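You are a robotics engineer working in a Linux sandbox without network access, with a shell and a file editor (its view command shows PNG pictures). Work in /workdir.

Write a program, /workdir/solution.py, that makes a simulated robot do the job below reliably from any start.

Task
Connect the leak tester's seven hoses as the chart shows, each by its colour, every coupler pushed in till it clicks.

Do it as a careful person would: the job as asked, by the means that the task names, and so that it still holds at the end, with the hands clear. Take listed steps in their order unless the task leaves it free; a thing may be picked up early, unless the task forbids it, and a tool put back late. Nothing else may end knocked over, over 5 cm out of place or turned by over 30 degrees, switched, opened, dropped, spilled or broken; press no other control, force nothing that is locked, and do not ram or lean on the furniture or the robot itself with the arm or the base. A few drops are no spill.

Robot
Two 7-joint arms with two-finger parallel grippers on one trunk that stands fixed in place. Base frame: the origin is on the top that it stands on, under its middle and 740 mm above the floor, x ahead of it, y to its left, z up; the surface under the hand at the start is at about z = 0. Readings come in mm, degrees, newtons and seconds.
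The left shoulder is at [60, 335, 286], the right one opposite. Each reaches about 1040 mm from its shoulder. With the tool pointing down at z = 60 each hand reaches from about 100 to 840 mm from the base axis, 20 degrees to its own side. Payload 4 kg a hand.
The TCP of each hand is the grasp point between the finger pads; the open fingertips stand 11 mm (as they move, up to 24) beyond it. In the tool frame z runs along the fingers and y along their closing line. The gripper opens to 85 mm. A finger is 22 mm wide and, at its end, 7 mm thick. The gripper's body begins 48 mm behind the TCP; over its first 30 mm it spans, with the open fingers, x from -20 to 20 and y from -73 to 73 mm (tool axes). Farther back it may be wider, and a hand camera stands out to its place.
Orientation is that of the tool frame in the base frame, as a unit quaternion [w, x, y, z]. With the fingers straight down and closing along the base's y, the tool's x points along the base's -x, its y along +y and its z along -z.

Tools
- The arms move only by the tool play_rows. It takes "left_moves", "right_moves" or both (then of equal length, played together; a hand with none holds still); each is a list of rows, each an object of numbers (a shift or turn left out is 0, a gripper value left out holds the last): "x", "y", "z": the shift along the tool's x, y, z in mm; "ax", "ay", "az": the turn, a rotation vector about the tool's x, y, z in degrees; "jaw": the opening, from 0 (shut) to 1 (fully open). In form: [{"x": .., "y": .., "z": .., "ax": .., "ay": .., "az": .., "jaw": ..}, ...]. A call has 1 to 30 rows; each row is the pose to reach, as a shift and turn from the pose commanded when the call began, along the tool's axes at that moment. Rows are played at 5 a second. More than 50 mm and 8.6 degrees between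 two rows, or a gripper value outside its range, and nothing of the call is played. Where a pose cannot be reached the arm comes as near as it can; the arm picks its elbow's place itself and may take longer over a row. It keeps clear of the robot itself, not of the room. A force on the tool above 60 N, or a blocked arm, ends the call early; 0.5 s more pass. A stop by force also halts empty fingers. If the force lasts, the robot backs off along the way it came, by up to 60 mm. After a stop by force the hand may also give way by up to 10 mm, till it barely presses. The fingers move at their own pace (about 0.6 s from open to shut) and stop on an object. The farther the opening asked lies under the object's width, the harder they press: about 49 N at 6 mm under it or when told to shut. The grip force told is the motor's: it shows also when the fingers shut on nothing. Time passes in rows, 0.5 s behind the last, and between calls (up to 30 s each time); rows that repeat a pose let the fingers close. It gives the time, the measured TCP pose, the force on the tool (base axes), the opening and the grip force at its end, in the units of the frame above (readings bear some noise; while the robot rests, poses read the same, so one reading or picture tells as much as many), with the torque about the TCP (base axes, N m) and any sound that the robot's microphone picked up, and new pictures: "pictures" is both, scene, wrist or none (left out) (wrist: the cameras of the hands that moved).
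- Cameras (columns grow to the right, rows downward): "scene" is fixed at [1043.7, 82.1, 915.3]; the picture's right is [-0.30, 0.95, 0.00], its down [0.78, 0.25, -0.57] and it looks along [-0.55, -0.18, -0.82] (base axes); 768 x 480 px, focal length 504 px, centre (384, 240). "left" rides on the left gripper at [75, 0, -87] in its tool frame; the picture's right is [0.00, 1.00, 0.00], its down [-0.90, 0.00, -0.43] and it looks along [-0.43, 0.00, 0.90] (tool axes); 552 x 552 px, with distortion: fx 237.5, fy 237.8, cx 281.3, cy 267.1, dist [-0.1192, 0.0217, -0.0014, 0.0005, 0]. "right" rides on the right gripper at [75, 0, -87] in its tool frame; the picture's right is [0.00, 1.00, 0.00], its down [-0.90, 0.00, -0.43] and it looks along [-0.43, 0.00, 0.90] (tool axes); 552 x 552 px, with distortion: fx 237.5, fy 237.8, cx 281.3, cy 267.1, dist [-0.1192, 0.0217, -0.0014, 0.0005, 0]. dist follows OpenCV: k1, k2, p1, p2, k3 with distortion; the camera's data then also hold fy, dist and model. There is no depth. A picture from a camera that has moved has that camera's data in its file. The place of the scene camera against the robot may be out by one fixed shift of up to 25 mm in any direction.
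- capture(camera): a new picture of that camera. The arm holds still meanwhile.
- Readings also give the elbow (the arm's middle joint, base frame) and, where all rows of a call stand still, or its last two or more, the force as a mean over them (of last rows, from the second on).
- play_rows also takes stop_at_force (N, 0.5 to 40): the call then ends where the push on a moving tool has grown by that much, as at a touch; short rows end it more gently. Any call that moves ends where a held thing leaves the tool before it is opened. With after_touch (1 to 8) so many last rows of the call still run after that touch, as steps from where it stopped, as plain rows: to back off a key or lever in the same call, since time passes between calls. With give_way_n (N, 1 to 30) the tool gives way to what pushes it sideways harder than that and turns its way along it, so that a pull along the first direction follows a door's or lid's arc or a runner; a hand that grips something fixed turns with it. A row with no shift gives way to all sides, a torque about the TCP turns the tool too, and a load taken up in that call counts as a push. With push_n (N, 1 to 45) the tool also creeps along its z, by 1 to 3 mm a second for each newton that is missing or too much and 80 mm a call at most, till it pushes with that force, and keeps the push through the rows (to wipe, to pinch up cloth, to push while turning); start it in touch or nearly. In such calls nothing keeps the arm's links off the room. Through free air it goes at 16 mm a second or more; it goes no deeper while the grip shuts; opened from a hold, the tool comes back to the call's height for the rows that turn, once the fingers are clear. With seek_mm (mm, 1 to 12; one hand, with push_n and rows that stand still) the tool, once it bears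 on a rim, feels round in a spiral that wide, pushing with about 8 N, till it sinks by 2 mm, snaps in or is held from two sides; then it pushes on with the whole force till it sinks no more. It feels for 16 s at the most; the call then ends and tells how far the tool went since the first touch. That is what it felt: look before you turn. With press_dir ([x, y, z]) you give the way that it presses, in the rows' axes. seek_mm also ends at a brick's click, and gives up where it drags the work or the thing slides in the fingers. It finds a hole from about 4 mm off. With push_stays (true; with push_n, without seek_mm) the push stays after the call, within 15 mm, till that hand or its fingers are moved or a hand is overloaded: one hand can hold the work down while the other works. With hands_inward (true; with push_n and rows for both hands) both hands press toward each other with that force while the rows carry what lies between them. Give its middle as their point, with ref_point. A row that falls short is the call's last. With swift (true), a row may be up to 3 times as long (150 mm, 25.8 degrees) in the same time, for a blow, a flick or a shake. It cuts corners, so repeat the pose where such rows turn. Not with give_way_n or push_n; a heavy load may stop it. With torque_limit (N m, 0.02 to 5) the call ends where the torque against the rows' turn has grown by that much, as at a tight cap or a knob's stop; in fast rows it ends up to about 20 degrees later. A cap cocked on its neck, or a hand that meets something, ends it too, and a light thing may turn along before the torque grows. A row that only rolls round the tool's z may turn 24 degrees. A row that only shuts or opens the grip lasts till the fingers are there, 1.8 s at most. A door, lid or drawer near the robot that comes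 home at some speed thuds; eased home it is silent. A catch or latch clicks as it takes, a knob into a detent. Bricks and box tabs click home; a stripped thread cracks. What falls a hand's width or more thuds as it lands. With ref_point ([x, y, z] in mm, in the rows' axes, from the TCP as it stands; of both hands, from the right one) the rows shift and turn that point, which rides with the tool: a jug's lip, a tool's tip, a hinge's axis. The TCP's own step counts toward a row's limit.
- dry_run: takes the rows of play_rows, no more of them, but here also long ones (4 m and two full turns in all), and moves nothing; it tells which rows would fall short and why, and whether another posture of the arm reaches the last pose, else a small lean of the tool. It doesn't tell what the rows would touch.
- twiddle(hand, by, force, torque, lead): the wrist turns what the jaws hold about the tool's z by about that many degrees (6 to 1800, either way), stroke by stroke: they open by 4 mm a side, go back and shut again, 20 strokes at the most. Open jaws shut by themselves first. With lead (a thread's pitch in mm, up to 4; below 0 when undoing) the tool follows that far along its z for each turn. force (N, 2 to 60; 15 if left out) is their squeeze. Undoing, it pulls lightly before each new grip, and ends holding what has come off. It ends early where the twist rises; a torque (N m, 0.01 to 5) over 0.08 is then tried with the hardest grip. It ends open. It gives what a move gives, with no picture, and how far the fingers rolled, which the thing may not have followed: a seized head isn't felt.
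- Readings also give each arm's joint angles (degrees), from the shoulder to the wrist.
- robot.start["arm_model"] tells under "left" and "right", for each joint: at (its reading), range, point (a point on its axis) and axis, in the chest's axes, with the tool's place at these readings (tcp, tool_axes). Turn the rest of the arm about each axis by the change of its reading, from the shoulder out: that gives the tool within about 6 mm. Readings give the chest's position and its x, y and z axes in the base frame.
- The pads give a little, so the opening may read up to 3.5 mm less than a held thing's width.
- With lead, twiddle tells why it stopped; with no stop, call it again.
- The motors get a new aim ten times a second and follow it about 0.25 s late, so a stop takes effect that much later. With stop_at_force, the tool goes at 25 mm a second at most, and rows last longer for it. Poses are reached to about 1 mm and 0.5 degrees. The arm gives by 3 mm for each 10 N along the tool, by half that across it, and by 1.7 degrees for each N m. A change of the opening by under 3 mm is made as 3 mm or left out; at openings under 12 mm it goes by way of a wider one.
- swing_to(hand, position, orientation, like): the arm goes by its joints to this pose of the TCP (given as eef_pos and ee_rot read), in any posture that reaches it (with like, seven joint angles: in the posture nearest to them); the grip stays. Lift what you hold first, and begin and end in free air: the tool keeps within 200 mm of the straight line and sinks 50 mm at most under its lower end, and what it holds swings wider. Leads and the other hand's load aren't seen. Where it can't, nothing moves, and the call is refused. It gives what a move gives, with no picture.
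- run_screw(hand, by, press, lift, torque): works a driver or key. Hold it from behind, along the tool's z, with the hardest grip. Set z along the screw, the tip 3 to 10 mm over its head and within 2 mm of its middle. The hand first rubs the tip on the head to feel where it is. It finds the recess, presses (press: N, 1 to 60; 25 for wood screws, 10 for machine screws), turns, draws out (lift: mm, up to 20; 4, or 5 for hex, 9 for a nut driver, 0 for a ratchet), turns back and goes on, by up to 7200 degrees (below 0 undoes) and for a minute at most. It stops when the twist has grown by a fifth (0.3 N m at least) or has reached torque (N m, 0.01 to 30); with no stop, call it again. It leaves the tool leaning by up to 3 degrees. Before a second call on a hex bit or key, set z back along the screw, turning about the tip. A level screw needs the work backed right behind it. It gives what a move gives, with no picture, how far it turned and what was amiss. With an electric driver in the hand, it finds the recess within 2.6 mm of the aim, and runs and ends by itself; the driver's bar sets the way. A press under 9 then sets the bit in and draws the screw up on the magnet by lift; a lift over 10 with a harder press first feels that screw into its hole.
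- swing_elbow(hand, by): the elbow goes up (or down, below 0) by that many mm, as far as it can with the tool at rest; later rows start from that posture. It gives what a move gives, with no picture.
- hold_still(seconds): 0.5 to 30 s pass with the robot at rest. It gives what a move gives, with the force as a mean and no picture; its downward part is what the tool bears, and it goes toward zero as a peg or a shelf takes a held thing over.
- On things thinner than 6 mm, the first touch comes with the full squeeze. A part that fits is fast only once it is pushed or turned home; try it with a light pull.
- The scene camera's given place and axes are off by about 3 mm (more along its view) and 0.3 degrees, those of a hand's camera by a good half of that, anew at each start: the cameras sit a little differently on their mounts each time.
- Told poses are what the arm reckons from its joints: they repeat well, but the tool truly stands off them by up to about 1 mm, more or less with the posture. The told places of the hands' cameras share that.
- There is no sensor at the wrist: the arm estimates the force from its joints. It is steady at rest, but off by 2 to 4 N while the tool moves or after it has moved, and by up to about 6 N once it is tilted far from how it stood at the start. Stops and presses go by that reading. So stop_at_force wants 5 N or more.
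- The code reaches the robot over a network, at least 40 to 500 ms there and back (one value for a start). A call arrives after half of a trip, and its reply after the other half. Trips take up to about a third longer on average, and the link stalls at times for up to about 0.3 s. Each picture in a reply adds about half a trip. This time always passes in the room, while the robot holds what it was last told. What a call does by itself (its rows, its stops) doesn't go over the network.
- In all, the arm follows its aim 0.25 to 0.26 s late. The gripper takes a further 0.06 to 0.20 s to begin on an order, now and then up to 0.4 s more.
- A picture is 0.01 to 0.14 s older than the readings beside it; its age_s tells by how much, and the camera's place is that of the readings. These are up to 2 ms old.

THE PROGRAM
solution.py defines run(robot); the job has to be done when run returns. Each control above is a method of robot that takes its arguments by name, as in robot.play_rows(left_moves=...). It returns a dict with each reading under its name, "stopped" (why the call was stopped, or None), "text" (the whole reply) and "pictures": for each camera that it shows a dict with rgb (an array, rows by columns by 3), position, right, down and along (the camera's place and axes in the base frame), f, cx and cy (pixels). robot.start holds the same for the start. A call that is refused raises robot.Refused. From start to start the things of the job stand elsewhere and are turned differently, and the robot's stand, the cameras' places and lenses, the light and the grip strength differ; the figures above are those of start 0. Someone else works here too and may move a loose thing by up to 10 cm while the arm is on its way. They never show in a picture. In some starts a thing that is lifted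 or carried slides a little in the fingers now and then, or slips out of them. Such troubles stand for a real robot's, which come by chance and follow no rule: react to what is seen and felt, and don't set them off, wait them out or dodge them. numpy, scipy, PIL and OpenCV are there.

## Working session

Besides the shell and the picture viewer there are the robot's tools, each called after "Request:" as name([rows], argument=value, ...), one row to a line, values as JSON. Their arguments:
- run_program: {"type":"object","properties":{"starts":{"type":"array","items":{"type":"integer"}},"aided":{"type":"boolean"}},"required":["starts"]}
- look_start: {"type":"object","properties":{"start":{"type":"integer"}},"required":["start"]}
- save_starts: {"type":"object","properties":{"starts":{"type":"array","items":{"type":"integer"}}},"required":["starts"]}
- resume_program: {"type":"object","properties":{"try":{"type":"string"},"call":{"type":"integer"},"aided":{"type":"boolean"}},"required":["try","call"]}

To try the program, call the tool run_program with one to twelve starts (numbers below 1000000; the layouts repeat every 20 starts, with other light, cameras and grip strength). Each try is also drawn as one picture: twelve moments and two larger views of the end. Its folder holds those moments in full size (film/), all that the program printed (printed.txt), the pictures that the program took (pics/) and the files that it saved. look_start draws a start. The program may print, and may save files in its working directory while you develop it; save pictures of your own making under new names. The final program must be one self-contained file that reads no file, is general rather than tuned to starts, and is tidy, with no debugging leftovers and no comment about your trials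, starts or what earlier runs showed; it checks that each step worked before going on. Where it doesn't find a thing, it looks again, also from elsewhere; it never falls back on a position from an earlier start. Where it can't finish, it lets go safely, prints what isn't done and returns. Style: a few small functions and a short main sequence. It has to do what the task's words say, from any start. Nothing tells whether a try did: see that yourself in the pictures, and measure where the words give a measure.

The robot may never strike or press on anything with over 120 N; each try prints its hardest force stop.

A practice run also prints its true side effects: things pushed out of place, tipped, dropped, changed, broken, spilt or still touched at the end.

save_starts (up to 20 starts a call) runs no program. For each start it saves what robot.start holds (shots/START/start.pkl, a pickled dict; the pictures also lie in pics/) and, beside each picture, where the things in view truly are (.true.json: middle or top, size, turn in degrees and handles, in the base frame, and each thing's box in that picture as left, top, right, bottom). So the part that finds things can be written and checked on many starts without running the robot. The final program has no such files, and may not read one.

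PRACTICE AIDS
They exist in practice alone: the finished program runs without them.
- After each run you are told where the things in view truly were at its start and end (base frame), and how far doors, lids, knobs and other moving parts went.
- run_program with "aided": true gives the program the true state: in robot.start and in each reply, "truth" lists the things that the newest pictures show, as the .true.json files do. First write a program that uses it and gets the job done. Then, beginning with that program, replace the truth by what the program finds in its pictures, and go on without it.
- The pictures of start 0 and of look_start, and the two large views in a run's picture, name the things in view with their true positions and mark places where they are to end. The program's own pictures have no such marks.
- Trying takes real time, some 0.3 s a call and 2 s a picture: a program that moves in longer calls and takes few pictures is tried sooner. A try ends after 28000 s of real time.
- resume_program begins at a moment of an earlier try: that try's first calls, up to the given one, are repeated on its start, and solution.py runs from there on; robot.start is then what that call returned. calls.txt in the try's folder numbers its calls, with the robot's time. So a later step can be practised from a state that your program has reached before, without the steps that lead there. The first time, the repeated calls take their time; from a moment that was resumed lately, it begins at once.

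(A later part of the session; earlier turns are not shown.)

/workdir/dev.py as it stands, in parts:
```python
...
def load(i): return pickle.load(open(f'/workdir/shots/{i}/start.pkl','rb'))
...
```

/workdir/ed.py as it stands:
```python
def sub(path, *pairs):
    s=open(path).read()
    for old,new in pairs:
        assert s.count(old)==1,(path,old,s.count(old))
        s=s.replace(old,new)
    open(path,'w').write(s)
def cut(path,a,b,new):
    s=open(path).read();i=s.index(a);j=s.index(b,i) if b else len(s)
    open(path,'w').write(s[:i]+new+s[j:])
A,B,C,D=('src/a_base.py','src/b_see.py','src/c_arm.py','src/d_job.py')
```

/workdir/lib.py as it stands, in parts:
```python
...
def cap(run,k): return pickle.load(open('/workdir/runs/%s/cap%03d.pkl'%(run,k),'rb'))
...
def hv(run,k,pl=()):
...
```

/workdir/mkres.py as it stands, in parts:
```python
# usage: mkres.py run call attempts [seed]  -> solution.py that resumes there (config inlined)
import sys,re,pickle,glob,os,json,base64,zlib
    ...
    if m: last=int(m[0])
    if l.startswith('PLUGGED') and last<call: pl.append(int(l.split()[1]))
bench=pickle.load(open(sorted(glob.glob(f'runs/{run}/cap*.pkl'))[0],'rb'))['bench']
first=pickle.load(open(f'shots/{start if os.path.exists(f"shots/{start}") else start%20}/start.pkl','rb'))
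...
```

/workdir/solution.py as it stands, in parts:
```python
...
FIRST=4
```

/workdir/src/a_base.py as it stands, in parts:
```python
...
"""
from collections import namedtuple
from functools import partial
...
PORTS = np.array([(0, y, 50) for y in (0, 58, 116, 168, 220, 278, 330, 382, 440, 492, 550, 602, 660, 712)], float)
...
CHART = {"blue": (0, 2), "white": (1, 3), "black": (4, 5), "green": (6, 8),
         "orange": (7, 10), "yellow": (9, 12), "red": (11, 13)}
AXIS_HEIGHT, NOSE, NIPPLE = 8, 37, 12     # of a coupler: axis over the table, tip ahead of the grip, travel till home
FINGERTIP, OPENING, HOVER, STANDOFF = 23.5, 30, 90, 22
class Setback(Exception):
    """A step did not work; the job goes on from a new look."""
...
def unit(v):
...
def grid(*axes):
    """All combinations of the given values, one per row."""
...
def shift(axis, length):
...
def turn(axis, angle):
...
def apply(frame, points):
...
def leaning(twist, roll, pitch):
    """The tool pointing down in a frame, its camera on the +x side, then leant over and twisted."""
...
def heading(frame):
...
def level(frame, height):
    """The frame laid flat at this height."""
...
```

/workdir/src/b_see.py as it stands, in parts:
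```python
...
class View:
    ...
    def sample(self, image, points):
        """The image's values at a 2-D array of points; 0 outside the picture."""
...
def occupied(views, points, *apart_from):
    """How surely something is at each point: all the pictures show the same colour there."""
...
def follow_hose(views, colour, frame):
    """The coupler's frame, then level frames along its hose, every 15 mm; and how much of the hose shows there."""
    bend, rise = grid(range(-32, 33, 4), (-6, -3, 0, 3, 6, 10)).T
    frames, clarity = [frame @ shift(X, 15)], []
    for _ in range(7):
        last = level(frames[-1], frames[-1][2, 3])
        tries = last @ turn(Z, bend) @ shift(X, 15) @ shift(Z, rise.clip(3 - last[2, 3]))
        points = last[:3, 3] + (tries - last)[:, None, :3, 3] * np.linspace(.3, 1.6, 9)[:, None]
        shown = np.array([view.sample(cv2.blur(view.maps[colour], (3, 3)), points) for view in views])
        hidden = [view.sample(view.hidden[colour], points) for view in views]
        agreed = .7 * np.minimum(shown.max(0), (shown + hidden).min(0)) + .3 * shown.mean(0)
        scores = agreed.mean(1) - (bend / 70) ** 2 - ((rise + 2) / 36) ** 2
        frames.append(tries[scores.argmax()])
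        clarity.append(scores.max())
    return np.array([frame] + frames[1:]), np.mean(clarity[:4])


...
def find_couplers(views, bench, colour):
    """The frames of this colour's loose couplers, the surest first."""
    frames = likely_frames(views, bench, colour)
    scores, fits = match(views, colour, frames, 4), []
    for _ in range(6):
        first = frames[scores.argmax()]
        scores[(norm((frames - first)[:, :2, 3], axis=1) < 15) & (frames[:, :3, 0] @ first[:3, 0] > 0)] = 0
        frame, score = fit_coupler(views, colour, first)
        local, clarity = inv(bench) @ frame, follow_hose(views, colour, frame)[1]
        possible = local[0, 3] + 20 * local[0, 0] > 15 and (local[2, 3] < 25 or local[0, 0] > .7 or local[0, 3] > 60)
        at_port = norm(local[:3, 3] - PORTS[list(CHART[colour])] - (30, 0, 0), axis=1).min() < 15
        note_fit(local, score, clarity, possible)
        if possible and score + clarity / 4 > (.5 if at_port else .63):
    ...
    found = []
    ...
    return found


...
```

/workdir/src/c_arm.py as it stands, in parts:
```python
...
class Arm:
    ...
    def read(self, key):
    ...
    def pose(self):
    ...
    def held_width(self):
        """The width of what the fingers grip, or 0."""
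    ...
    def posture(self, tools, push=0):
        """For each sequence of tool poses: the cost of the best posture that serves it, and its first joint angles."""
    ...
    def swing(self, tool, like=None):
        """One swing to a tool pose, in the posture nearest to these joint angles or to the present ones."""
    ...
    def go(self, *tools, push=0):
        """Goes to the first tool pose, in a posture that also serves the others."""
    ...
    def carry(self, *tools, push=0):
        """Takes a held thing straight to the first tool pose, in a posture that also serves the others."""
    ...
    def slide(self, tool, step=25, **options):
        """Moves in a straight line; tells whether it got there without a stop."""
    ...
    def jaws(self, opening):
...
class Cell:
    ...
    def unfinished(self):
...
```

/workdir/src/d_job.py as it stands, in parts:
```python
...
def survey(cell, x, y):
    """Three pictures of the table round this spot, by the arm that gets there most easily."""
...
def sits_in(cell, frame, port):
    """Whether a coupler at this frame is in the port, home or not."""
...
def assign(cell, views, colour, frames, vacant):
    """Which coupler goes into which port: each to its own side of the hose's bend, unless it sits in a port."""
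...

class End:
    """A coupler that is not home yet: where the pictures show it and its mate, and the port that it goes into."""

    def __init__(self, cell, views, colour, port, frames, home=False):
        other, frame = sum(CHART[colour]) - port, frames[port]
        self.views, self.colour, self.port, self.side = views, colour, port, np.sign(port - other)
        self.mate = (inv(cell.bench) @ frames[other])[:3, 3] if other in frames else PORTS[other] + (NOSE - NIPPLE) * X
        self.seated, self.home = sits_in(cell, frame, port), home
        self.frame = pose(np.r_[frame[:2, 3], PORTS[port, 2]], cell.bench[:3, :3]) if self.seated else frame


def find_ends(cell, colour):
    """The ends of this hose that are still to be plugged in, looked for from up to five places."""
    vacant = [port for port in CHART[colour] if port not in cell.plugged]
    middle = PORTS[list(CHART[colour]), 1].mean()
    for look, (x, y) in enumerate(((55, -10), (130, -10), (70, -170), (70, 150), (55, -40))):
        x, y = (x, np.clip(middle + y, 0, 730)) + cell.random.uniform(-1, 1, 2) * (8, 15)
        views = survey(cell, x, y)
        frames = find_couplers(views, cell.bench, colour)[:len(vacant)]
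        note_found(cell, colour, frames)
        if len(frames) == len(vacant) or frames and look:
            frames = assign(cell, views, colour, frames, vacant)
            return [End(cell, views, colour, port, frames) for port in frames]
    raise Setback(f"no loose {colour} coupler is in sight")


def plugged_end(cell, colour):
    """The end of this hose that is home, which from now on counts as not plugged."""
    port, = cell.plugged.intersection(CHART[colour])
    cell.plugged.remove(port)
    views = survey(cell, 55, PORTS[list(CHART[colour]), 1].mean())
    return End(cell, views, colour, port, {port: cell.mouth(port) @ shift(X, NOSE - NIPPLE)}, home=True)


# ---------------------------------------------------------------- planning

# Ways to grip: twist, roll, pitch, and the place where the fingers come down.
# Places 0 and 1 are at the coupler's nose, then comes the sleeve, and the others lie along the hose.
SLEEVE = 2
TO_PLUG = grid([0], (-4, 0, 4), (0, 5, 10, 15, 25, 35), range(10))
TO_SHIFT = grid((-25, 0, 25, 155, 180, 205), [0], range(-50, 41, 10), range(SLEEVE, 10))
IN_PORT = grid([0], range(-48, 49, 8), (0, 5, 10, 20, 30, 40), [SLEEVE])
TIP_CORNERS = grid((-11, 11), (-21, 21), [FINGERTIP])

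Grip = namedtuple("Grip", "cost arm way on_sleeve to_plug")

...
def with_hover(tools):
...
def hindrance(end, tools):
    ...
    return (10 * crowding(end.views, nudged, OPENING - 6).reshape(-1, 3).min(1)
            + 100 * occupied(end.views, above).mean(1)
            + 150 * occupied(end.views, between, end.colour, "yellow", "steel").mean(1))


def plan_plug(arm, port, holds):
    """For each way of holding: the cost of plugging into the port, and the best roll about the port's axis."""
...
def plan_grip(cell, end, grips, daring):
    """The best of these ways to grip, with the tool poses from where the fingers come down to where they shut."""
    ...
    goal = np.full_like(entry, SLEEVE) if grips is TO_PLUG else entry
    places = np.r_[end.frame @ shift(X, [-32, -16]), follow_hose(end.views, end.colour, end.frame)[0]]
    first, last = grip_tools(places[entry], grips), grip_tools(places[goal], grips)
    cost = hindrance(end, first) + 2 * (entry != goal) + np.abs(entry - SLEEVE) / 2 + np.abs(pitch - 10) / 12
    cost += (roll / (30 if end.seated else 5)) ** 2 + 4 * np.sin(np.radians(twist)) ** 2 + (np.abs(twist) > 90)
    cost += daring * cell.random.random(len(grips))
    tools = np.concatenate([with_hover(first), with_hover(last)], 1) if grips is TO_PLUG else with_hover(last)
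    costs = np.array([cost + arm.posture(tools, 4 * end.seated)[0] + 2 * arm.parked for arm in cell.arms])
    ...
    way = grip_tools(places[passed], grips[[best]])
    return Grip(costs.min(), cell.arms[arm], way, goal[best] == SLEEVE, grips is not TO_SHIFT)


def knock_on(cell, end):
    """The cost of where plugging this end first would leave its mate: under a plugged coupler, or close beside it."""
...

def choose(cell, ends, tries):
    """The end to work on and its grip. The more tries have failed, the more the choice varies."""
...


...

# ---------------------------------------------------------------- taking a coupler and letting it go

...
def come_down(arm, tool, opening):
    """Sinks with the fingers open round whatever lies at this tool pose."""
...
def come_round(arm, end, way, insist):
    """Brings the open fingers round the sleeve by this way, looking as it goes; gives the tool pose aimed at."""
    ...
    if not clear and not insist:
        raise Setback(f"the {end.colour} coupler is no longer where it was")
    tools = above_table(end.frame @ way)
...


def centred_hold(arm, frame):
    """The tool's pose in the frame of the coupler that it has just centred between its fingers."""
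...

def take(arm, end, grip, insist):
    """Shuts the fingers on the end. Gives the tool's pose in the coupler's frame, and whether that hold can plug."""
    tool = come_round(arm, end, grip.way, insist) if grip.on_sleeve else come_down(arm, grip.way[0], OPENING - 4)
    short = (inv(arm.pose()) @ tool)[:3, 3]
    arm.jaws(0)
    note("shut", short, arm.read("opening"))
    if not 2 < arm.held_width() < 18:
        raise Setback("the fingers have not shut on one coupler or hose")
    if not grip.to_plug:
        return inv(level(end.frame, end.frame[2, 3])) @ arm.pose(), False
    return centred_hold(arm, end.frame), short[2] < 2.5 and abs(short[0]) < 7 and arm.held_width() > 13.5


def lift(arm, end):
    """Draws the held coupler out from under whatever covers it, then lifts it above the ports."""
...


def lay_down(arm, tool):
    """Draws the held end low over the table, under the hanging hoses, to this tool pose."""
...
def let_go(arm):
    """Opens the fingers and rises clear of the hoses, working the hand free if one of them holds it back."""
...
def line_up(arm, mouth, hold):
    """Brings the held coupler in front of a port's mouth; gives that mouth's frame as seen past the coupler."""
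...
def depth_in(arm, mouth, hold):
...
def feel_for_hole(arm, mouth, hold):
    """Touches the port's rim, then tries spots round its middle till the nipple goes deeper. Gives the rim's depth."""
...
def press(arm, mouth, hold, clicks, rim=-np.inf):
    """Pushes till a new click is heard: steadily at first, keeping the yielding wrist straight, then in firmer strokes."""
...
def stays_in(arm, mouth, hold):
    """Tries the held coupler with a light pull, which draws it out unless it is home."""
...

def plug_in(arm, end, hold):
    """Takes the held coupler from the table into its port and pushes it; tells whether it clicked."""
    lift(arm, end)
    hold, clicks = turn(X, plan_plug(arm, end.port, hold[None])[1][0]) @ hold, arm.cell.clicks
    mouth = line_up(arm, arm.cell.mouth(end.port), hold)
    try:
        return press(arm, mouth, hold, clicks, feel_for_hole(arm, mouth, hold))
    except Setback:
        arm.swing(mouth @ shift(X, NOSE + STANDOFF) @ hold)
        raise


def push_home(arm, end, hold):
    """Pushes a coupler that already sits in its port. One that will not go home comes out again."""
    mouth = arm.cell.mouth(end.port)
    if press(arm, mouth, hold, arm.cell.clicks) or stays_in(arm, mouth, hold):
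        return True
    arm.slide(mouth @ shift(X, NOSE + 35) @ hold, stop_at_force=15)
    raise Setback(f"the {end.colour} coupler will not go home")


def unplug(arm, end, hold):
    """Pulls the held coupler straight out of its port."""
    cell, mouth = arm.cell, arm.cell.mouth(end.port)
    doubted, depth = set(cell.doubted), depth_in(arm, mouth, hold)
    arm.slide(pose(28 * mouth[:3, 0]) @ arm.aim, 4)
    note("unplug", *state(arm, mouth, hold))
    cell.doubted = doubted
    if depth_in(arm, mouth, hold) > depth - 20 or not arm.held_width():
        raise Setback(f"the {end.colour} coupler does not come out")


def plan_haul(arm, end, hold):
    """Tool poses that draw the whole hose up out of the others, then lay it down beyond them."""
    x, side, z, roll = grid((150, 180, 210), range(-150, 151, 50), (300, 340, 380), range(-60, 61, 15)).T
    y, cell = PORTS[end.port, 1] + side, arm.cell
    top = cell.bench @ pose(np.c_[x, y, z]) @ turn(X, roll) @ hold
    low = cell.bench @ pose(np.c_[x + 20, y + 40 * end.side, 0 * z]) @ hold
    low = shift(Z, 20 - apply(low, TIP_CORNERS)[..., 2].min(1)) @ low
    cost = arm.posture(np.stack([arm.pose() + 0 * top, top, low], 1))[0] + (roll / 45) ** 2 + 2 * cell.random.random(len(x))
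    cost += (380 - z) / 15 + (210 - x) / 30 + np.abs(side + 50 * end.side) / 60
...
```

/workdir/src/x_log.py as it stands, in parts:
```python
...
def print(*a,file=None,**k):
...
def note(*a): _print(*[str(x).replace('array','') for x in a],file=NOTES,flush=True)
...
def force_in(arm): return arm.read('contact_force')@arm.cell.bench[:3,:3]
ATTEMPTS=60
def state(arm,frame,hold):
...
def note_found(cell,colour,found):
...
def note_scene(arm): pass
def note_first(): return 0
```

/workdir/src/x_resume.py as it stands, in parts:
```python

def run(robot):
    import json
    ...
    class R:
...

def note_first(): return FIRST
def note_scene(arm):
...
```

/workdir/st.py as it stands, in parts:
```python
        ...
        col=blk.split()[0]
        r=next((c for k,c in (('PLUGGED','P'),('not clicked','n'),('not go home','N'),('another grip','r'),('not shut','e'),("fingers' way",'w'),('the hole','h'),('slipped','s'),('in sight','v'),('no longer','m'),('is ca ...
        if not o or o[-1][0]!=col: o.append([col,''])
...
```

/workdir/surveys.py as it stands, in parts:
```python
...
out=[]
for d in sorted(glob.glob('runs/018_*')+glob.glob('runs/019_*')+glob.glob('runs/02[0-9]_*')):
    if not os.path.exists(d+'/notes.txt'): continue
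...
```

View /workdir/v/a.png

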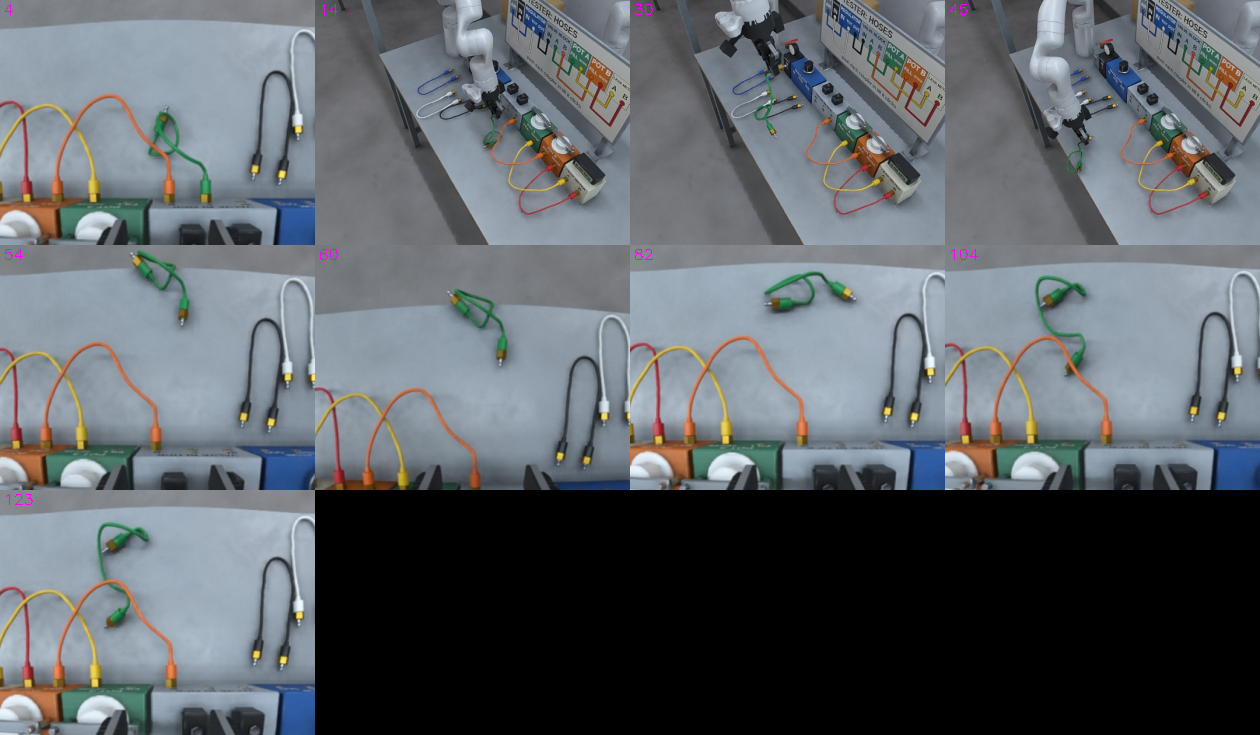

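```bash
cd /workdir && sed -i "s/glob.glob('runs\/018_\*')+glob.glob('runs\/019_\*')+glob.glob('runs\/02\[0-9\]_\*')/glob.glob('runs\/018_*')+glob.glob('runs\/020_*')+glob.glob('runs\/022_*')/" surveys.py && python surveys.py && cat > q3.py <<'E'
from lib import *
import multiprocessing as mp
S=pickle.load(open('surveys.pkl','rb'))
seen=set();J=[]
for o in S:
    run,a,col,pl,found,ok=o
    if not set(CHART[col])&pl and (run,col) not in seen and pl: seen.add((run,col));J.append(o)
def job(o):
    run,a,col,pl,found,ok=o
    views=[hv(run,a+k,pl) for k in (0,2,4)];b=cap(run,a)['bench'];m=PORTS[list(CHART[col]),1].mean()
    ax=(range(45,260,2),np.arange(m-220,m+220,2),range(4,72,3))
    P=apply(b,grid(*ax)).reshape(len(ax[0]),-1,3)
    occ=lambda c:np.min([v.sample(v.ahead[c],P) for v in views],0).reshape(*map(len,ax))
    own=occ(col);z=np.array(ax[2])
    done=[c for c in CHART if set(CHART[c])<=pl]
    oth=np.max([occ(c) for c in done],0)*(z>16)
    below=np.maximum.accumulate(maximum_filter(oth,(3,3,1)),axis=2)
    above=np.maximum.accumulate(maximum_filter(oth,(3,3,1))[...,::-1],axis=2)[...,::-1]
    n=sum(x[0]==run and x[2]==col for x in S)
    return run[-2:],a,col,n,int(own[...,z>=37].sum()),int(own[...,z>=28].sum()),int((own*below)[...,z>=28].sum()),int((own*above)[...,z<12].sum())
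with mp.Pool(2) as p: R=p.map(job,J)
pickle.dump(R,open('v/r.pkl','wb'))
print(len(R))
for r in sorted(R,key=lambda r:-r[4])[:16]: print(r,end=' ')
print();print('trouble')
for r in R:
    if r[3]>=6: print(r,end=' ')
print();print('under')
for r in sorted(R,key=lambda r:-r[7])[:24]: print(r,end=' ')
E
export OMP_NUM_THREADS=1; time python q3.py
```

```text
812 132
192
('21', 70, 'yellow', 2, 450, 889, 0, 12) ('17', 225, 'orange', 5, 383, 768, 31, 80) ('33', 255, 'green', 54, 352, 441, 4, 93) ('47', 233, 'orange', 4, 349, 817, 31, 83) ('28', 130, 'yellow', 3, 316, 656, 0, 0) ('44', 119, 'yellow', 2, 300, 815, 0, 0) ('14', 436, 'yellow', 2, 299, 779, 3, 56) ('22', 113, 'yellow', 2, 289, 778, 0, 109) ('12', 78, 'yellow', 2, 279, 819, 0, 71) ('33', 98, 'yellow', 2, 273, 758, 0, 13) ('47', 158, 'yellow', 2, 267, 702, 1, 62) ('40', 90, 'yellow', 6, 266, 786, 3, 10) ('25', 101, 'yellow', 3, 264, 687, 0, 498) ('13', 104, 'yellow', 2, 263, 733, 0, 14) ('35', 88, 'yellow', 5, 261, 712, 0, 0) ('30', 117, 'yellow', 2, 248, 741, 0, 0) 
trouble
('13', 183, 'orange', 25, 138, 373, 43, 0) ('15', 95, 'yellow', 10, 189, 590, 0, 0) ('17', 621, 'blue', 12, 222, 471, 0, 6) ('20', 94, 'yellow', 36, 197, 615, 0, 115) ('22', 331, 'black', 26, 91, 255, 55, 70) ('27', 173, 'yellow', 14, 105, 245, 0, 15) ('27', 652, 'white', 8, 17, 113, 0, 14) ('33', 255, 'green', 54, 352, 441, 4, 93) ('37', 196, 'orange', 95, 182, 357, 30, 93) ('40', 90, 'yellow', 6, 266, 786, 3, 10) ('44', 340, 'black', 6, 99, 270, 2, 43) ('47', 504, 'white', 6, 20, 119, 0, 15) 
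under
('25', 101, 'yellow', 3, 264, 687, 0, 498) ('40', 266, 'orange', 2, 44, 179, 2, 270) ('42', 340, 'black', 3, 47, 163, 3, 249) ('32', 131, 'yellow', 2, 240, 713, 0, 208) ('30', 195, 'orange', 4, 110, 280, 20, 174) ('37', 104, 'yellow', 3, 138, 486, 0, 154) ('26', 503, 'blue', 3, 65, 249, 0, 140) ('32', 520, 'blue', 2, 60, 236, 0, 119) ('12', 454, 'blue', 2, 47, 204, 0, 118) ('27', 849, 'blue', 2, 68, 255, 0, 118) ('20', 94, 'yellow', 36, 197, 615, 0, 115) ('23', 195, 'black', 3, 11, 67, 0, 113) ('23', 525, 'red', 3, 22, 105, 0, 110) ('22', 113, 'yellow', 2, 289, 778, 0, 109) ('13', 464, 'black', 2, 73, 169, 0, 106) ('42', 116, 'yellow', 2, 215, 608, 0, 104) ('33', 255, 'green', 54, 352, 441, 4, 93) ('37', 196, 'orange', 95, 182, 357, 30, 93) ('47', 681, 'blue', 2, 72, 261, 0, 91) ('31', 246, 'green', 2, 64, 225, 0, 90) ('28', 466, 'white', 2, 39, 170, 0, 88) ('33', 752, 'blue', 2, 94, 315, 0, 85) ('47', 233, 'orange', 4, 349, 817, 31, 83) ('17', 225, 'orange', 5, 383, 768, 31, 80) 
real	3m58.728s
user	4m58.745s
sys	0m24.883s
```

```bash
cd /workdir && python - <<'E'
from ed import *
sub(B,("return np.array([frame] + frames[1:]), np.mean(clarity[:4])","return np.array([frame] + frames[1:]), np.array(clarity)"),
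("and how much of the hose shows there.","and how clearly the hose shows at each."),
("follow_hose(views, colour, frame)[1]","follow_hose(views, colour, frame)[1][:4].mean()"))
E
cat > q3.py <<'E'
from lib import *
import multiprocessing as mp,re
J=[];lone=[]
for d in sorted(glob.glob('runs/020_*')+glob.glob('runs/022_*')+['runs/023_start33']):
    pl=set() if '023' not in d else {7,10,9,12,11,13}
    for blk in open(d+'/notes.txt').read().split('== ')[1:]:
        col=blk.split()[0];F=list(re.finditer(r'\[(\d+)\] \[(\d+)\] \[(\d+)\] found(.*)',blk))
        P=re.findall(r'plan (\d+) (\d+) (\w) \[(.*?)\] \[(.*?)\] crowd (\S+)',blk);sh=re.findall(r'shut \[.*?\] (\S+)',blk)
        if F and P:
            E=re.findall(r'\[([-\d ]+)\]y(-?\d+)(?:t(-?\d+))?',F[-1][4])
            if len(E)==1 and not set(CHART[col])&pl: lone.append((d[-2:],col,int(F[-1][1])))
            if len(E)==1 and int(P[-1][1])!=78:
                g=list(map(int,P[-1][4].split()))
                J.append((d[5:],int(F[-1][1]),col,set(pl),E[0],int(P[-1][1]),g,float(P[-1][5]),float(sh[0]) if sh else -1,'PLUGGED' in blk))
        for m in re.finditer(r'PLUGGED (\d+)',blk): pl.add(int(m[1]))
print(lone)
def job(j):
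    run,a,col,pl,e,n,g,cr,sh,ok=j
    views=[hv(run,a+k,pl) for k in (0,2,4)];b=cap(run,a)['bench']
    f=b@pose(list(map(float,e[0].split())))@turn(Z,float(e[1]))@turn(Y,-float(e[2] or 0))
    fr,c=follow_hose(views,col,f);k=g[3]
    h=(heading(fr)-heading(f)+180)%360-180
    return '%s %s %s p%d cr%.1f sh%.0f %s c%s z%.0f b%.0f'%(run[-2:],col[:3],'S' if n>200 else 'D',k,cr,sh,'P' if ok else '-',''.join(str(int(np.clip(x*10,0,9))) for x in c[:k]),fr[k,2,3],np.abs(h[:k+1]).max())
with mp.Pool(2) as p: R=p.map(job,[j for j in J if j[6][3]>0])
print('\n'.join(' | '.join(R[i:i+3]) for i in range(0,len(R),3)))
for k in (-2,-1,0):
    L=[j for j in J if j[6][3]==k and j[5]==180];print(k,len(L),sum(j[8]>13.5 and j[8]<18 for j in L),sum(j[9] for j in L))
E
export OMP_NUM_THREADS=1; python q3.py
```

```text
[('23', 'red', 532), ('27', 'yellow', 231), ('33', 'green', 261), ('38', 'yellow', 94)]
20 red S p1 cr0.0 sh4 - c9 z5 b4 | 20 yel S p1 cr0.6 sh-1 - c2 z3 b12 | 20 yel S p6 cr1.8 sh4 - c778779 z30 b20
20 yel S p3 cr1.9 sh4 - c688 z34 b8 | 20 gre S p3 cr0.0 sh4 - c599 z3 b4 | 22 red S p1 cr0.0 sh3 - c9 z5 b0
22 bla D p1 cr0.0 sh16 - c9 z3 b4 | 23 whi S p2 cr0.1 sh4 - c89 z5 b4 | 23 ora D p2 cr0.0 sh15 P c00 z3 b0
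23 red D p5 cr0.2 sh16 P c99999 z3 b4 | 24 red S p1 cr0.0 sh4 - c9 z5 b0 | 24 gre D p2 cr1.4 sh3 - c86 z3 b0
26 red S p1 cr0.0 sh4 - c9 z5 b0 | 27 yel S p2 cr0.7 sh-1 - c30 z3 b4 | 27 yel D p1 cr0.0 sh16 P c9 z5 b12
27 ora S p3 cr3.8 sh4 - c698 z30 b16 | 28 gre S p3 cr0.0 sh4 - c579 z3 b4 | 28 gre D p3 cr0.0 sh15 P c659 z3 b4
30 red S p1 cr0.0 sh4 - c9 z5 b0 | 30 ora S p2 cr0.0 sh4 - c99 z3 b8 | 31 whi D p1 cr0.0 sh6 - c7 z8 b0
31 whi D p4 cr0.0 sh15 P c5688 z3 b4 | 31 ora D p1 cr0.0 sh15 P c9 z8 b4 | 32 red S p1 cr0.0 sh4 - c9 z5 b0
32 yel D p1 cr0.0 sh16 P c9 z8 b4 | 32 gre S p2 cr0.0 sh4 - c78 z3 b12 | 33 red S p1 cr0.0 sh3 - c9 z5 b4
33 ora D p1 cr2.6 sh17 P c6 z8 b8 | 33 gre S p2 cr0.0 sh4 - c55 z3 b8 | 33 gre S p4 cr0.2 sh0 - c4200 z3 b4
33 gre D p4 cr1.5 sh0 - c4200 z3 b8 | 33 gre S p5 cr1.1 sh0 - c51100 z3 b20 | 33 gre S p5 cr0.8 sh0 - c41100 z3 b24
33 gre S p1 cr4.6 sh0 - c5 z5 b8 | 33 gre S p1 cr6.3 sh-1 - c6 z14 b4 | 34 blu S p1 cr0.0 sh4 - c9 z5 b8
34 ora D p1 cr0.0 sh15 P c9 z5 b4 | 34 yel D p1 cr0.0 sh4 - c9 z5 b0 | 35 yel D p1 cr0.0 sh3 - c9 z5 b16
36 yel D p1 cr0.0 sh16 P c9 z5 b0 | 37 yel S p7 cr2.7 sh6 - c9985489 z3 b8 | 37 ora D p1 cr0.1 sh15 - c7 z5 b0
37 ora S p5 cr0.0 sh0 - c21179 z5 b40 | 37 ora D p4 cr0.4 sh0 - c2110 z13 b24 | 37 ora S p6 cr0.0 sh0 - c240000 z3 b24
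37 ora S p6 cr0.0 sh0 - c440000 z7 b28 | 37 ora S p5 cr0.0 sh0 - c14000 z6 b24 | 37 ora S p5 cr0.0 sh3 - c00148 z15 b32
37 ora D p2 cr0.1 sh2 - c27 z20 b32 | 37 ora D p3 cr0.0 sh4 - c699 z5 b24 | 37 ora D p2 cr0.0 sh1 - c36 z11 b64
37 ora D p4 cr0.1 sh16 P c3479 z7 b52 | 38 yel D p1 cr0.0 sh16 P c9 z5 b0 | 38 bla D p1 cr0.0 sh15 P c6 z5 b0
39 red S p1 cr0.0 sh4 - c9 z5 b0 | 40 yel S p6 cr0.0 sh3 - c999999 z26 b20 | 40 yel D p2 cr0.0 sh3 - c89 z17 b0
40 yel S p5 cr0.0 sh3 - c88999 z29 b8 | 40 gre S p3 cr0.0 sh3 - c468 z3 b4 | 42 red S p1 cr0.0 sh4 - c9 z5 b0
42 bla D p1 cr0.0 sh16 P c9 z3 b4 | 44 red S p1 cr0.0 sh4 - c9 z8 b4 | 47 bla D p1 cr0.1 sh16 P c8 z5 b0
-2 3 3 1
-1 5 5 4
0 157 155 140
```

```bash
cd /workdir && python - <<'E'
from ed import *
cut(D,"class End:","# ---------------------------------------------------------------- planning",'''class End:
    """One end of a hose: where the pictures show its coupler and its mate, and the port that it goes into."""

    def __init__(self, cell, views, colour, port, frames):
        other, frame = sum(CHART[colour]) - port, frames[port]
        self.views, self.colour, self.port, self.side = views, colour, port, np.sign(port - other)
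        self.mate = (inv(cell.bench) @ frames[other])[:3, 3] if other in frames else PORTS[other] + (NOSE - NIPPLE) * X
        self.seated = sits_in(cell, frame, port)
        self.frame = pose(np.r_[frame[:2, 3], PORTS[port, 2]], cell.bench[:3, :3]) if self.seated else frame

    def other_hoses(self, points):
        """How surely another hose is at each point. The end's own brass nut is not taken for the yellow hose."""
        nut, eyes = (self.frame @ shift(X, -19))[:3, 3], [view.pose[:3, 3] for view in self.views]
        off_nut = np.max([norm(np.cross(unit(points - eye), nut - eye), axis=-1) for eye in eyes], 0) > 14
        return np.maximum(occupied(self.views, points, self.colour, "steel", "yellow"),
                          occupied(self.views, points, self.colour, "steel") * off_nut)


def find_ends(cell, colour):
    """The ends of this hose that are still to be plugged in, looked for from up to five places."""
    vacant = [port for port in CHART[colour] if port not in cell.plugged]
    middle = PORTS[list(CHART[colour]), 1].mean()
    for look, (x, y) in enumerate(((55, -10), (130, -10), (70, -170), (70, 150), (55, -40))):
        x, y = (x, np.clip(middle + y, 0, 730)) + cell.random.uniform(-1, 1, 2) * (8, 15)
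        views = survey(cell, x, y)
        frames = find_couplers(views, cell.bench, colour)[:len(vacant)]
        note_found(cell, colour, frames)
        if len(frames) == len(vacant) or frames and look:
            frames = assign(cell, views, colour, frames, vacant)
            return [End(cell, views, colour, port, frames) for port in frames]
    return []


def plugged_end(cell, colour, port):
    """The end of this hose that is home in this port."""
    views = survey(cell, 55, PORTS[list(CHART[colour]), 1].mean())
    return End(cell, views, colour, port, {port: cell.mouth(port) @ shift(X, NOSE - NIPPLE)})


''')
sub(D,('Grip = namedtuple("Grip", "cost arm way on_sleeve to_plug")','''Grip = namedtuple("Grip", "cost arm way on_sleeve")

# What to do with a hose as one try after another fails.
PURPOSES = ("plug", "plug", "shift", "plug", "haul")'''),
("""            + 100 * occupied(end.views, above).mean(1)
            + 150 * occupied(end.views, between, end.colour, "yellow", "steel").mean(1))""",
"""            + 100 * occupied(end.views, above).mean(1) + 150 * end.other_hoses(between).mean(1))"""),
("""    places = np.r_[end.frame @ shift(X, [-32, -16]), follow_hose(end.views, end.colour, end.frame)[0]]
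""","""    hose, clarity = follow_hose(end.views, end.colour, end.frame)
    places, sure = np.r_[end.frame @ shift(X, [-32, -16]), hose], np.r_[1, 1, 1, np.minimum.accumulate(clarity)]
"""),
("    cost += daring * cell.random.random(len(grips))\n","    cost += 40 * (.45 - sure[entry]).clip(0) + daring * cell.random.random(len(grips))\n"),
("goal[best] == SLEEVE, grips is not TO_SHIFT)","goal[best] == SLEEVE)"))
cut(D,"def choose(cell, ends, tries):","# ---------------------------------------------------------------- taking",'''def easiest(cell, ends, daring):
    """The end that is best plugged in next, and its grip."""
    plans = [(end, plan_grip(cell, end, IN_PORT if end.seated else TO_PLUG, daring)) for end in ends]
    ranks = [min(grip.cost, 25) + knock_on(cell, end) + 2 * daring * cell.random.random() - 99 * end.seated
             for end, grip in plans]
    return plans[np.argmin(ranks)]


def choose(cell, colour, tries):
    """An end of this hose, its grip and the purpose. A hose that hides an end is hauled out by the other one."""
    ends, plugged = find_ends(cell, colour), cell.plugged.intersection(CHART[colour])
    rounds, step = divmod(tries, len(PURPOSES))
    purpose, daring = "haul" if not tries and len(ends) + len(plugged) < 2 else PURPOSES[step], 2 * step + rounds
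    if ends:
        end, grip = easiest(cell, ends, daring)
        if np.isfinite(grip.cost) and (end.seated or purpose == "plug"):
            return end, grip, "plug"
        grip = plan_grip(cell, end, TO_SHIFT, daring)
        if np.isfinite(grip.cost) and not (plugged and purpose == "haul"):
            return end, grip, "haul" if purpose == "haul" else "shift"
    for port in plugged:
        end = plugged_end(cell, colour, port)
        grip = plan_grip(cell, end, IN_PORT, rounds)
        if np.isfinite(grip.cost):
            return end, grip, "haul"
    raise Setback("no coupler is in sight and within reach")


def plan_draw(arm, end):
    """The tool pose from which the held coupler's nose can rise without taking another hose along."""
    back, side = grid((0, 25, 40, 55, 70), (0, -20, 20)).T
    flat = level(end.frame, end.frame[2, 3])
    moves = pose(np.c_[back, side, 0 * back] @ flat[:3, :3].T)
    column = apply(moves @ flat, grid(range(-42, -9, 4), range(-12, 13, 4), range(10, 60, 3)))
    tools = shift(Z, 6) @ moves @ arm.aim
    cost = 6 * (1 - np.exp(-100 * end.other_hoses(column).mean(1))) + np.abs(back - 25) / 15 + np.abs(side) / 12
    cost += (arm.posture(tools[:, None])[0] - 5).clip(0)
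    note("draw", back[cost.argmin()], side[cost.argmin()], (200 * end.other_hoses(column).mean(1)[[3, cost.argmin()]]))
    return tools[cost.argmin()]


def table_spots(arm, hold, xs, ys):
    """Places for the held end: x, y and heading in the bench frame, the coupler's frames and the tool poses."""
    now = heading(inv(arm.cell.bench) @ arm.pose() @ inv(hold))
    x, y, yaw = grid(xs, ys, np.arange(-50, 51, 25).clip(now - 90, now + 90)).T
    frames = arm.cell.bench @ pose(np.c_[x, y, 0 * x + AXIS_HEIGHT]) @ turn(Z, yaw)
    return x, y, yaw, frames, shift(Z, 2 - apply(frames @ hold, TIP_CORNERS)[..., 2].min(1)) @ frames @ hold


def plan_lay_down(arm, end, hold):
    """The tool pose that lays the held end on a free spot, within reach and on its own side of its mate."""
    cell, tool, view = arm.cell, arm.pose(), end.views[0]
    here = inv(cell.bench) @ tool @ inv(hold)
    x, y, yaw, frames, tools = table_spots(arm, hold, range(75, 200, 15), here[1, 3] + np.arange(-90, 91, 15))
    around = apply(frames, grid(range(-36, 30, 4), range(-26, 27, 4), (-4, 2, 14, 26, 38)))
    way = np.linspace(tool[:3, 3], tools[:, :3, 3], 12, axis=1)[:, :, None] * (1, 1, 0)
    way = (way + grid((-8, 0, 8), (-8, 0, 8), (30, 42))).reshape(len(x), -1, 3)
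    cost = 80 * occupied(end.views, around, end.colour).mean(1) + 20 * occupied(end.views, way, end.colour).mean(1)
    cost += 2 * view.sample(1 - view.seen, around).mean(1) + np.hypot(x - here[0, 3], y - here[1, 3]) / 60
    cost += (60 - end.side * (y - end.mate[1])).clip(0) / 5
    cost += (np.hypot(x - end.mate[0], y - end.mate[1]) - 150).clip(0) / 25
    cost += np.abs(yaw + 15 * end.side) / 50 + np.abs(yaw - heading(here)) / 80 + np.abs(x - 100) / 100
    best, usual = np.argsort(cost)[:250], leaning(0, 0, 3) @ shift(Z, -17)
    cost = cost[best] + arm.posture(np.stack([tool + 0 * tools[best], tools[best]], 1))[0].clip(max=99)
    plugging = np.array([plan_plug(each, end.port, usual[None])[0].clip(max=99) for each in cell.arms])
    taking = [each.posture(with_hover(frames[best] @ usual))[0] for each in cell.arms]
    cost += (taking + plugging - plugging.min()).min(0).clip(max=x[best] / 10)
    note("lay down", x[best[cost.argmin()]], y[best[cost.argmin()]].round(), yaw[best[cost.argmin()]], cost.min().round(1))
    return tools[best[cost.argmin()]]


def plan_haul(arm, end, hold):
    """Two tool poses: one high enough to draw the whole hose out of the others, one that lays it in the open."""
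    middle = PORTS[end.port, 1]
    x, y, yaw, frames, tools = table_spots(arm, hold, (120, 145, 170), middle + np.arange(-150, 151, 25))
    room = apply(frames, grid(range(-40, 110, 4), np.arange(-40, 41, 4) - 20 * end.side, (-4, 10, 24)))
    cost = 100 * occupied(end.views, room, end.colour).mean(1) + np.abs(y - middle) / 60 + np.abs(yaw) / 30
    spot, height, roll = grid(np.argsort(cost)[:40], (200, 260, 320), range(-45, 46, 15)).T
    spot = spot.astype(int)
    tops = frames[spot] @ pose(np.c_[0 * roll + 20, 0 * roll, height]) @ turn(X, roll) @ hold
    cost = cost[spot] + arm.posture(np.stack([arm.pose() + 0 * tops, tops, tools[spot]], 1))[0]
    best = (cost + (roll / 45) ** 2 - height / 20 + arm.cell.random.random(len(spot))).argmin()
    note("haul", x[spot[best]], y[spot[best]], yaw[spot[best]], height[best], roll[best], cost[best].round(1))
    return tops[best], tools[spot[best]]


''')
cut(D,"def take(arm, end, grip, insist):","def lift(",'''def take(arm, end, grip, insist):
    """Shuts the fingers on the end; tells whether they hold its sleeve firmly and where they were meant to."""
    tool = come_round(arm, end, grip.way, insist) if grip.on_sleeve else come_down(arm, grip.way[0], OPENING - 4)
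    short = (inv(arm.pose()) @ tool)[:3, 3]
    arm.jaws(0)
    note("shut", short, arm.read("opening"))
    if not 2 < arm.held_width() < 18:
        raise Setback("the fingers have not shut on one coupler or hose")
    return short[2] < 2.5 and abs(short[0]) < 7 and arm.held_width() > 13.5


''')
cut(D,"def plug_in(arm, end, hold):","def run(robot):",'''def plug_in(arm, end, hold):
    """Takes the held coupler from the table into its port and pushes it; tells whether it clicked."""
    lift(arm, end)
    hold, clicks = turn(X, plan_plug(arm, end.port, hold[None])[1][0]) @ hold, arm.cell.clicks
    mouth = line_up(arm, arm.cell.mouth(end.port), hold)
    try:
        return press(arm, mouth, hold, clicks, feel_for_hole(arm, mouth, hold))
    except Setback:
        arm.swing(mouth @ shift(X, NOSE + STANDOFF) @ hold)
        raise


def push_home(arm, end, hold):
    """Pushes home a coupler that already sits in its port. One that will not go home comes out again."""
    mouth = arm.cell.mouth(end.port)
    if press(arm, mouth, hold, arm.cell.clicks) or stays_in(arm, mouth, hold):
        return True
    arm.slide(mouth @ shift(X, NOSE + 35) @ hold, stop_at_force=15)
    raise Setback("the coupler will not go home")


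def unplug(arm, end, hold):
    """Pulls the held coupler straight out of its port."""
    cell, mouth = arm.cell, arm.cell.mouth(end.port)
    doubted, depth = set(cell.doubted), depth_in(arm, mouth, hold)
    cell.plugged.remove(end.port)
    arm.slide(pose(28 * mouth[:3, 0]) @ arm.aim, 4)
    note("UNPLUG", end.port, *state(arm, mouth, hold))
    cell.doubted = doubted
    if depth_in(arm, mouth, hold) > depth - 20 or not arm.held_width():
        raise Setback("the coupler does not come out")


def haul_out(arm, end, hold):
    """Draws the hose up out of its tangle by the held end and lays it in the open."""
    if end.seated:
        unplug(arm, end, hold)
    else:
        lift(arm, end)
    top, low = plan_haul(arm, end, hold)
    arm.carry(top, low)
    note_scene(arm)
    arm.carry(shift(Z, 18) @ low)
    arm.slide(low, 5, stop_at_force=15)
    note("HAULED")


# ---------------------------------------------------------------- the job

def work_on(arm, end, purpose, firm):
    """Serves the purpose with the held end; tells whether that is home. Failing that, lays it in a better place."""
    hold = centred_hold(arm, end.frame) if purpose == "plug" else inv(level(end.frame, end.frame[2, 3])) @ arm.pose()
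    try:
        if purpose == "haul":
            haul_out(arm, end, hold)
            return False
        if purpose == "plug" and end.seated:
            return push_home(arm, end, hold)
        if purpose == "plug" and firm:
            return plug_in(arm, end, hold)
        raise Setback("the coupler needs another grip")
    except Setback:
        if arm.held_width() and not sits_in(arm.cell, arm.pose() @ inv(hold), end.port):
            lay_down(arm, plan_lay_down(arm, end, hold))
        raise


def connect(cell, colour, tries):
    """One try at one end of a hose, from a new look."""
    end, grip, purpose = choose(cell, colour, tries)
    arm, tool = grip.arm, grip.way[-1]
    arm.go(*with_hover(tool), grip.way[0], tool, push=4 * end.seated)
    try:
        if not work_on(arm, end, purpose, take(arm, end, grip, insist=tries > 0 or end.seated)):
            raise Setback("the coupler has not clicked yet")
        cell.plugged.add(end.port)
        note("PLUGGED", end.port)
    finally:
        let_go(arm)


def connect_all(cell):
    """Works along the tester toward the arm that stands beside it, and comes back to a hose that keeps failing."""
    _, y, _ = max(apply(inv(cell.bench), np.array([arm.shoulder for arm in cell.arms])).tolist())
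    order, tries, spent = sorted(CHART, key=CHART.get, reverse=bool(y < PORTS[:, 1].mean())), note_first(), Counter()
    for _ in range(ATTEMPTS):
        if not cell.unfinished() and cell.doubted:
            cell.plugged.remove(cell.doubted.pop())
        if not cell.unfinished():
            return
        colour = min(cell.unfinished(), key=lambda name: (spent[name] // 25, order.index(name)))
        note("==", colour, tries[colour], cell.reading["time"])
        spent[colour] += 1
        try:
            connect(cell, colour, tries[colour])
            tries[colour] = 0
        except Setback as setback:
            note("!!", setback)
            tries[colour] += 1


''')
sub(D,('raise Setback(f"the {end.colour} coupler is no longer where it was")','raise Setback("the coupler is no longer where it was")'))
sub(A,("from collections import namedtuple","from collections import Counter, namedtuple"))
sub('src/x_log.py',("def note_first(): return 0","def note_first(): return Counter()"),("ATTEMPTS=60","ATTEMPTS=50"))
sub('src/x_resume.py',("return FIRST","return Counter(dict.fromkeys(CHART,FIRST))"))
sub('st.py',("(('PLUGGED','P'),","(('PLUGGED','P'),('HAULED','H'),('haul ','X'),('UNPLUG','U'),('on the rim','b'),"))
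sub('mkres.py',("    if l.startswith('PLUGGED') and last<call: pl.append(int(l.split()[1]))","    if l.startswith('PLUGGED') and last<call: pl.append(int(l.split()[1]))\n    if l.startswith('UNPLUG') and last<call: pl.remove(int(l.split()[1]))"))
sub('surveys.py',("pl.add(int(m[1]))\n","pl.add(int(m[1]))\n        for m in re.finditer(r'UNPLUG (\\d+)',blk): pl.discard(int(m[1]))\n"))
E
sed -n 252,255p runs/022_start33/log.txt | cut -c1-100; ONLY=green python mkres.py 022_start33 253 6
```

```text
252 play_ r 496.7 [ 34.4 369.1 118.1] [ 34  35   4  98 -21  44 -60] [-0.8 -0.9 -1.4] 60.0  []
253 play_ r 500.7 [ 34.4 368.9 200.3] [ 36  28   6  92 -18  56 -65] [-0.6  1.  -0.2] 60.0  []
254 swing r 502.8 [ 48.2 342.2 189.4] [ 53  31  26  90 -14  62 -69] [-0.5  0.8 -0.2] 60.0  []
255 captu r 502.8 [ 48.2 342.2 189.4] [ 53  31  26  90 -14  62 -69] [-0.5  0.8 -0.2] 60.0  
1157 solution.py
[11, 13, 12, 9, 10, 7]
```

Request:
resume_program(try="022_start33", call=253)

```text
start 33: the program ran to its end; ended at 869 s after 185 calls; force stops 0; side effects: none; picture: runs/024_start33/film.png
truly, at the start (base frame, mm): blue hose middle [308.0, -356.0, 3.0]; blue coupler middle [214.0, -315.0, 8.0], turned 51.0 degrees; blue coupler middle [247.0, -274.0, 8.0], turned 51.0 degrees; white hose middle [428.0, -310.0, 4.0]; white coupler middle [337.0, -262.0, 8.0], turned 48.0 degrees; white coupler middle [372.0, -224.0, 8.0], turned 48.0 degrees; black hose middle [416.0, -216.0, 3.0]; black coupler middle [335.0, -151.0, 8.0], turned 34.0 degrees; black coupler middle [378.0, -122.0, 8.0], turned 34.0 degrees; green hose middle [559.0, -117.0, 5.0]; green coupler middle [458.0, -90.0, 8.0], turned 62.0 degrees; green coupler middle [486.0, -48.0,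 8.0], turned 62.0 degrees; orange hose middle [627.0, -118.0, 5.0]; orange coupler middle [570.0, -34.0, 8.0], turned 21.0 degrees; orange coupler middle [615.0, -17.0, 8.0], turned 22.0 degrees; yellow hose middle [680.0, 7.0, 4.0]
truly, at the end (base frame, mm): blue hose middle [308.0, -356.0, 3.0]; blue coupler middle [214.0, -315.0, 8.0], turned 51.0 degrees; blue coupler middle [247.0, -274.0, 8.0], turned 51.0 degrees; white hose middle [428.0, -310.0, 4.0]; white coupler middle [337.0, -262.0, 8.0], turned 48.0 degrees; white coupler middle [372.0, -224.0, 8.0], turned 48.0 degrees; black hose middle [416.0, -216.0, 3.0]; black coupler middle [335.0, -151.0, 8.0], turned 34.0 degrees; black coupler middle [378.0, -122.0, 8.0], turned 34.0 degrees; green hose middle [513.0, -19.0, 42.0]; green coupler middle [412.0, -25.0, 50.0], turned -136.0 degrees; green coupler middle [490.0, 53.0, 50.0], turned 47.0 degrees; orange hose middle [570.0, 4.0, 47.0]; orange coupler middle [450.0, 12.0, 50.0], turned 47.0 degrees; orange coupler middle [568.0, 130.0, 50.0], turned 43.0 degrees; yellow hose middle [651.0, 87.0, 35.0]
not connected: []
```

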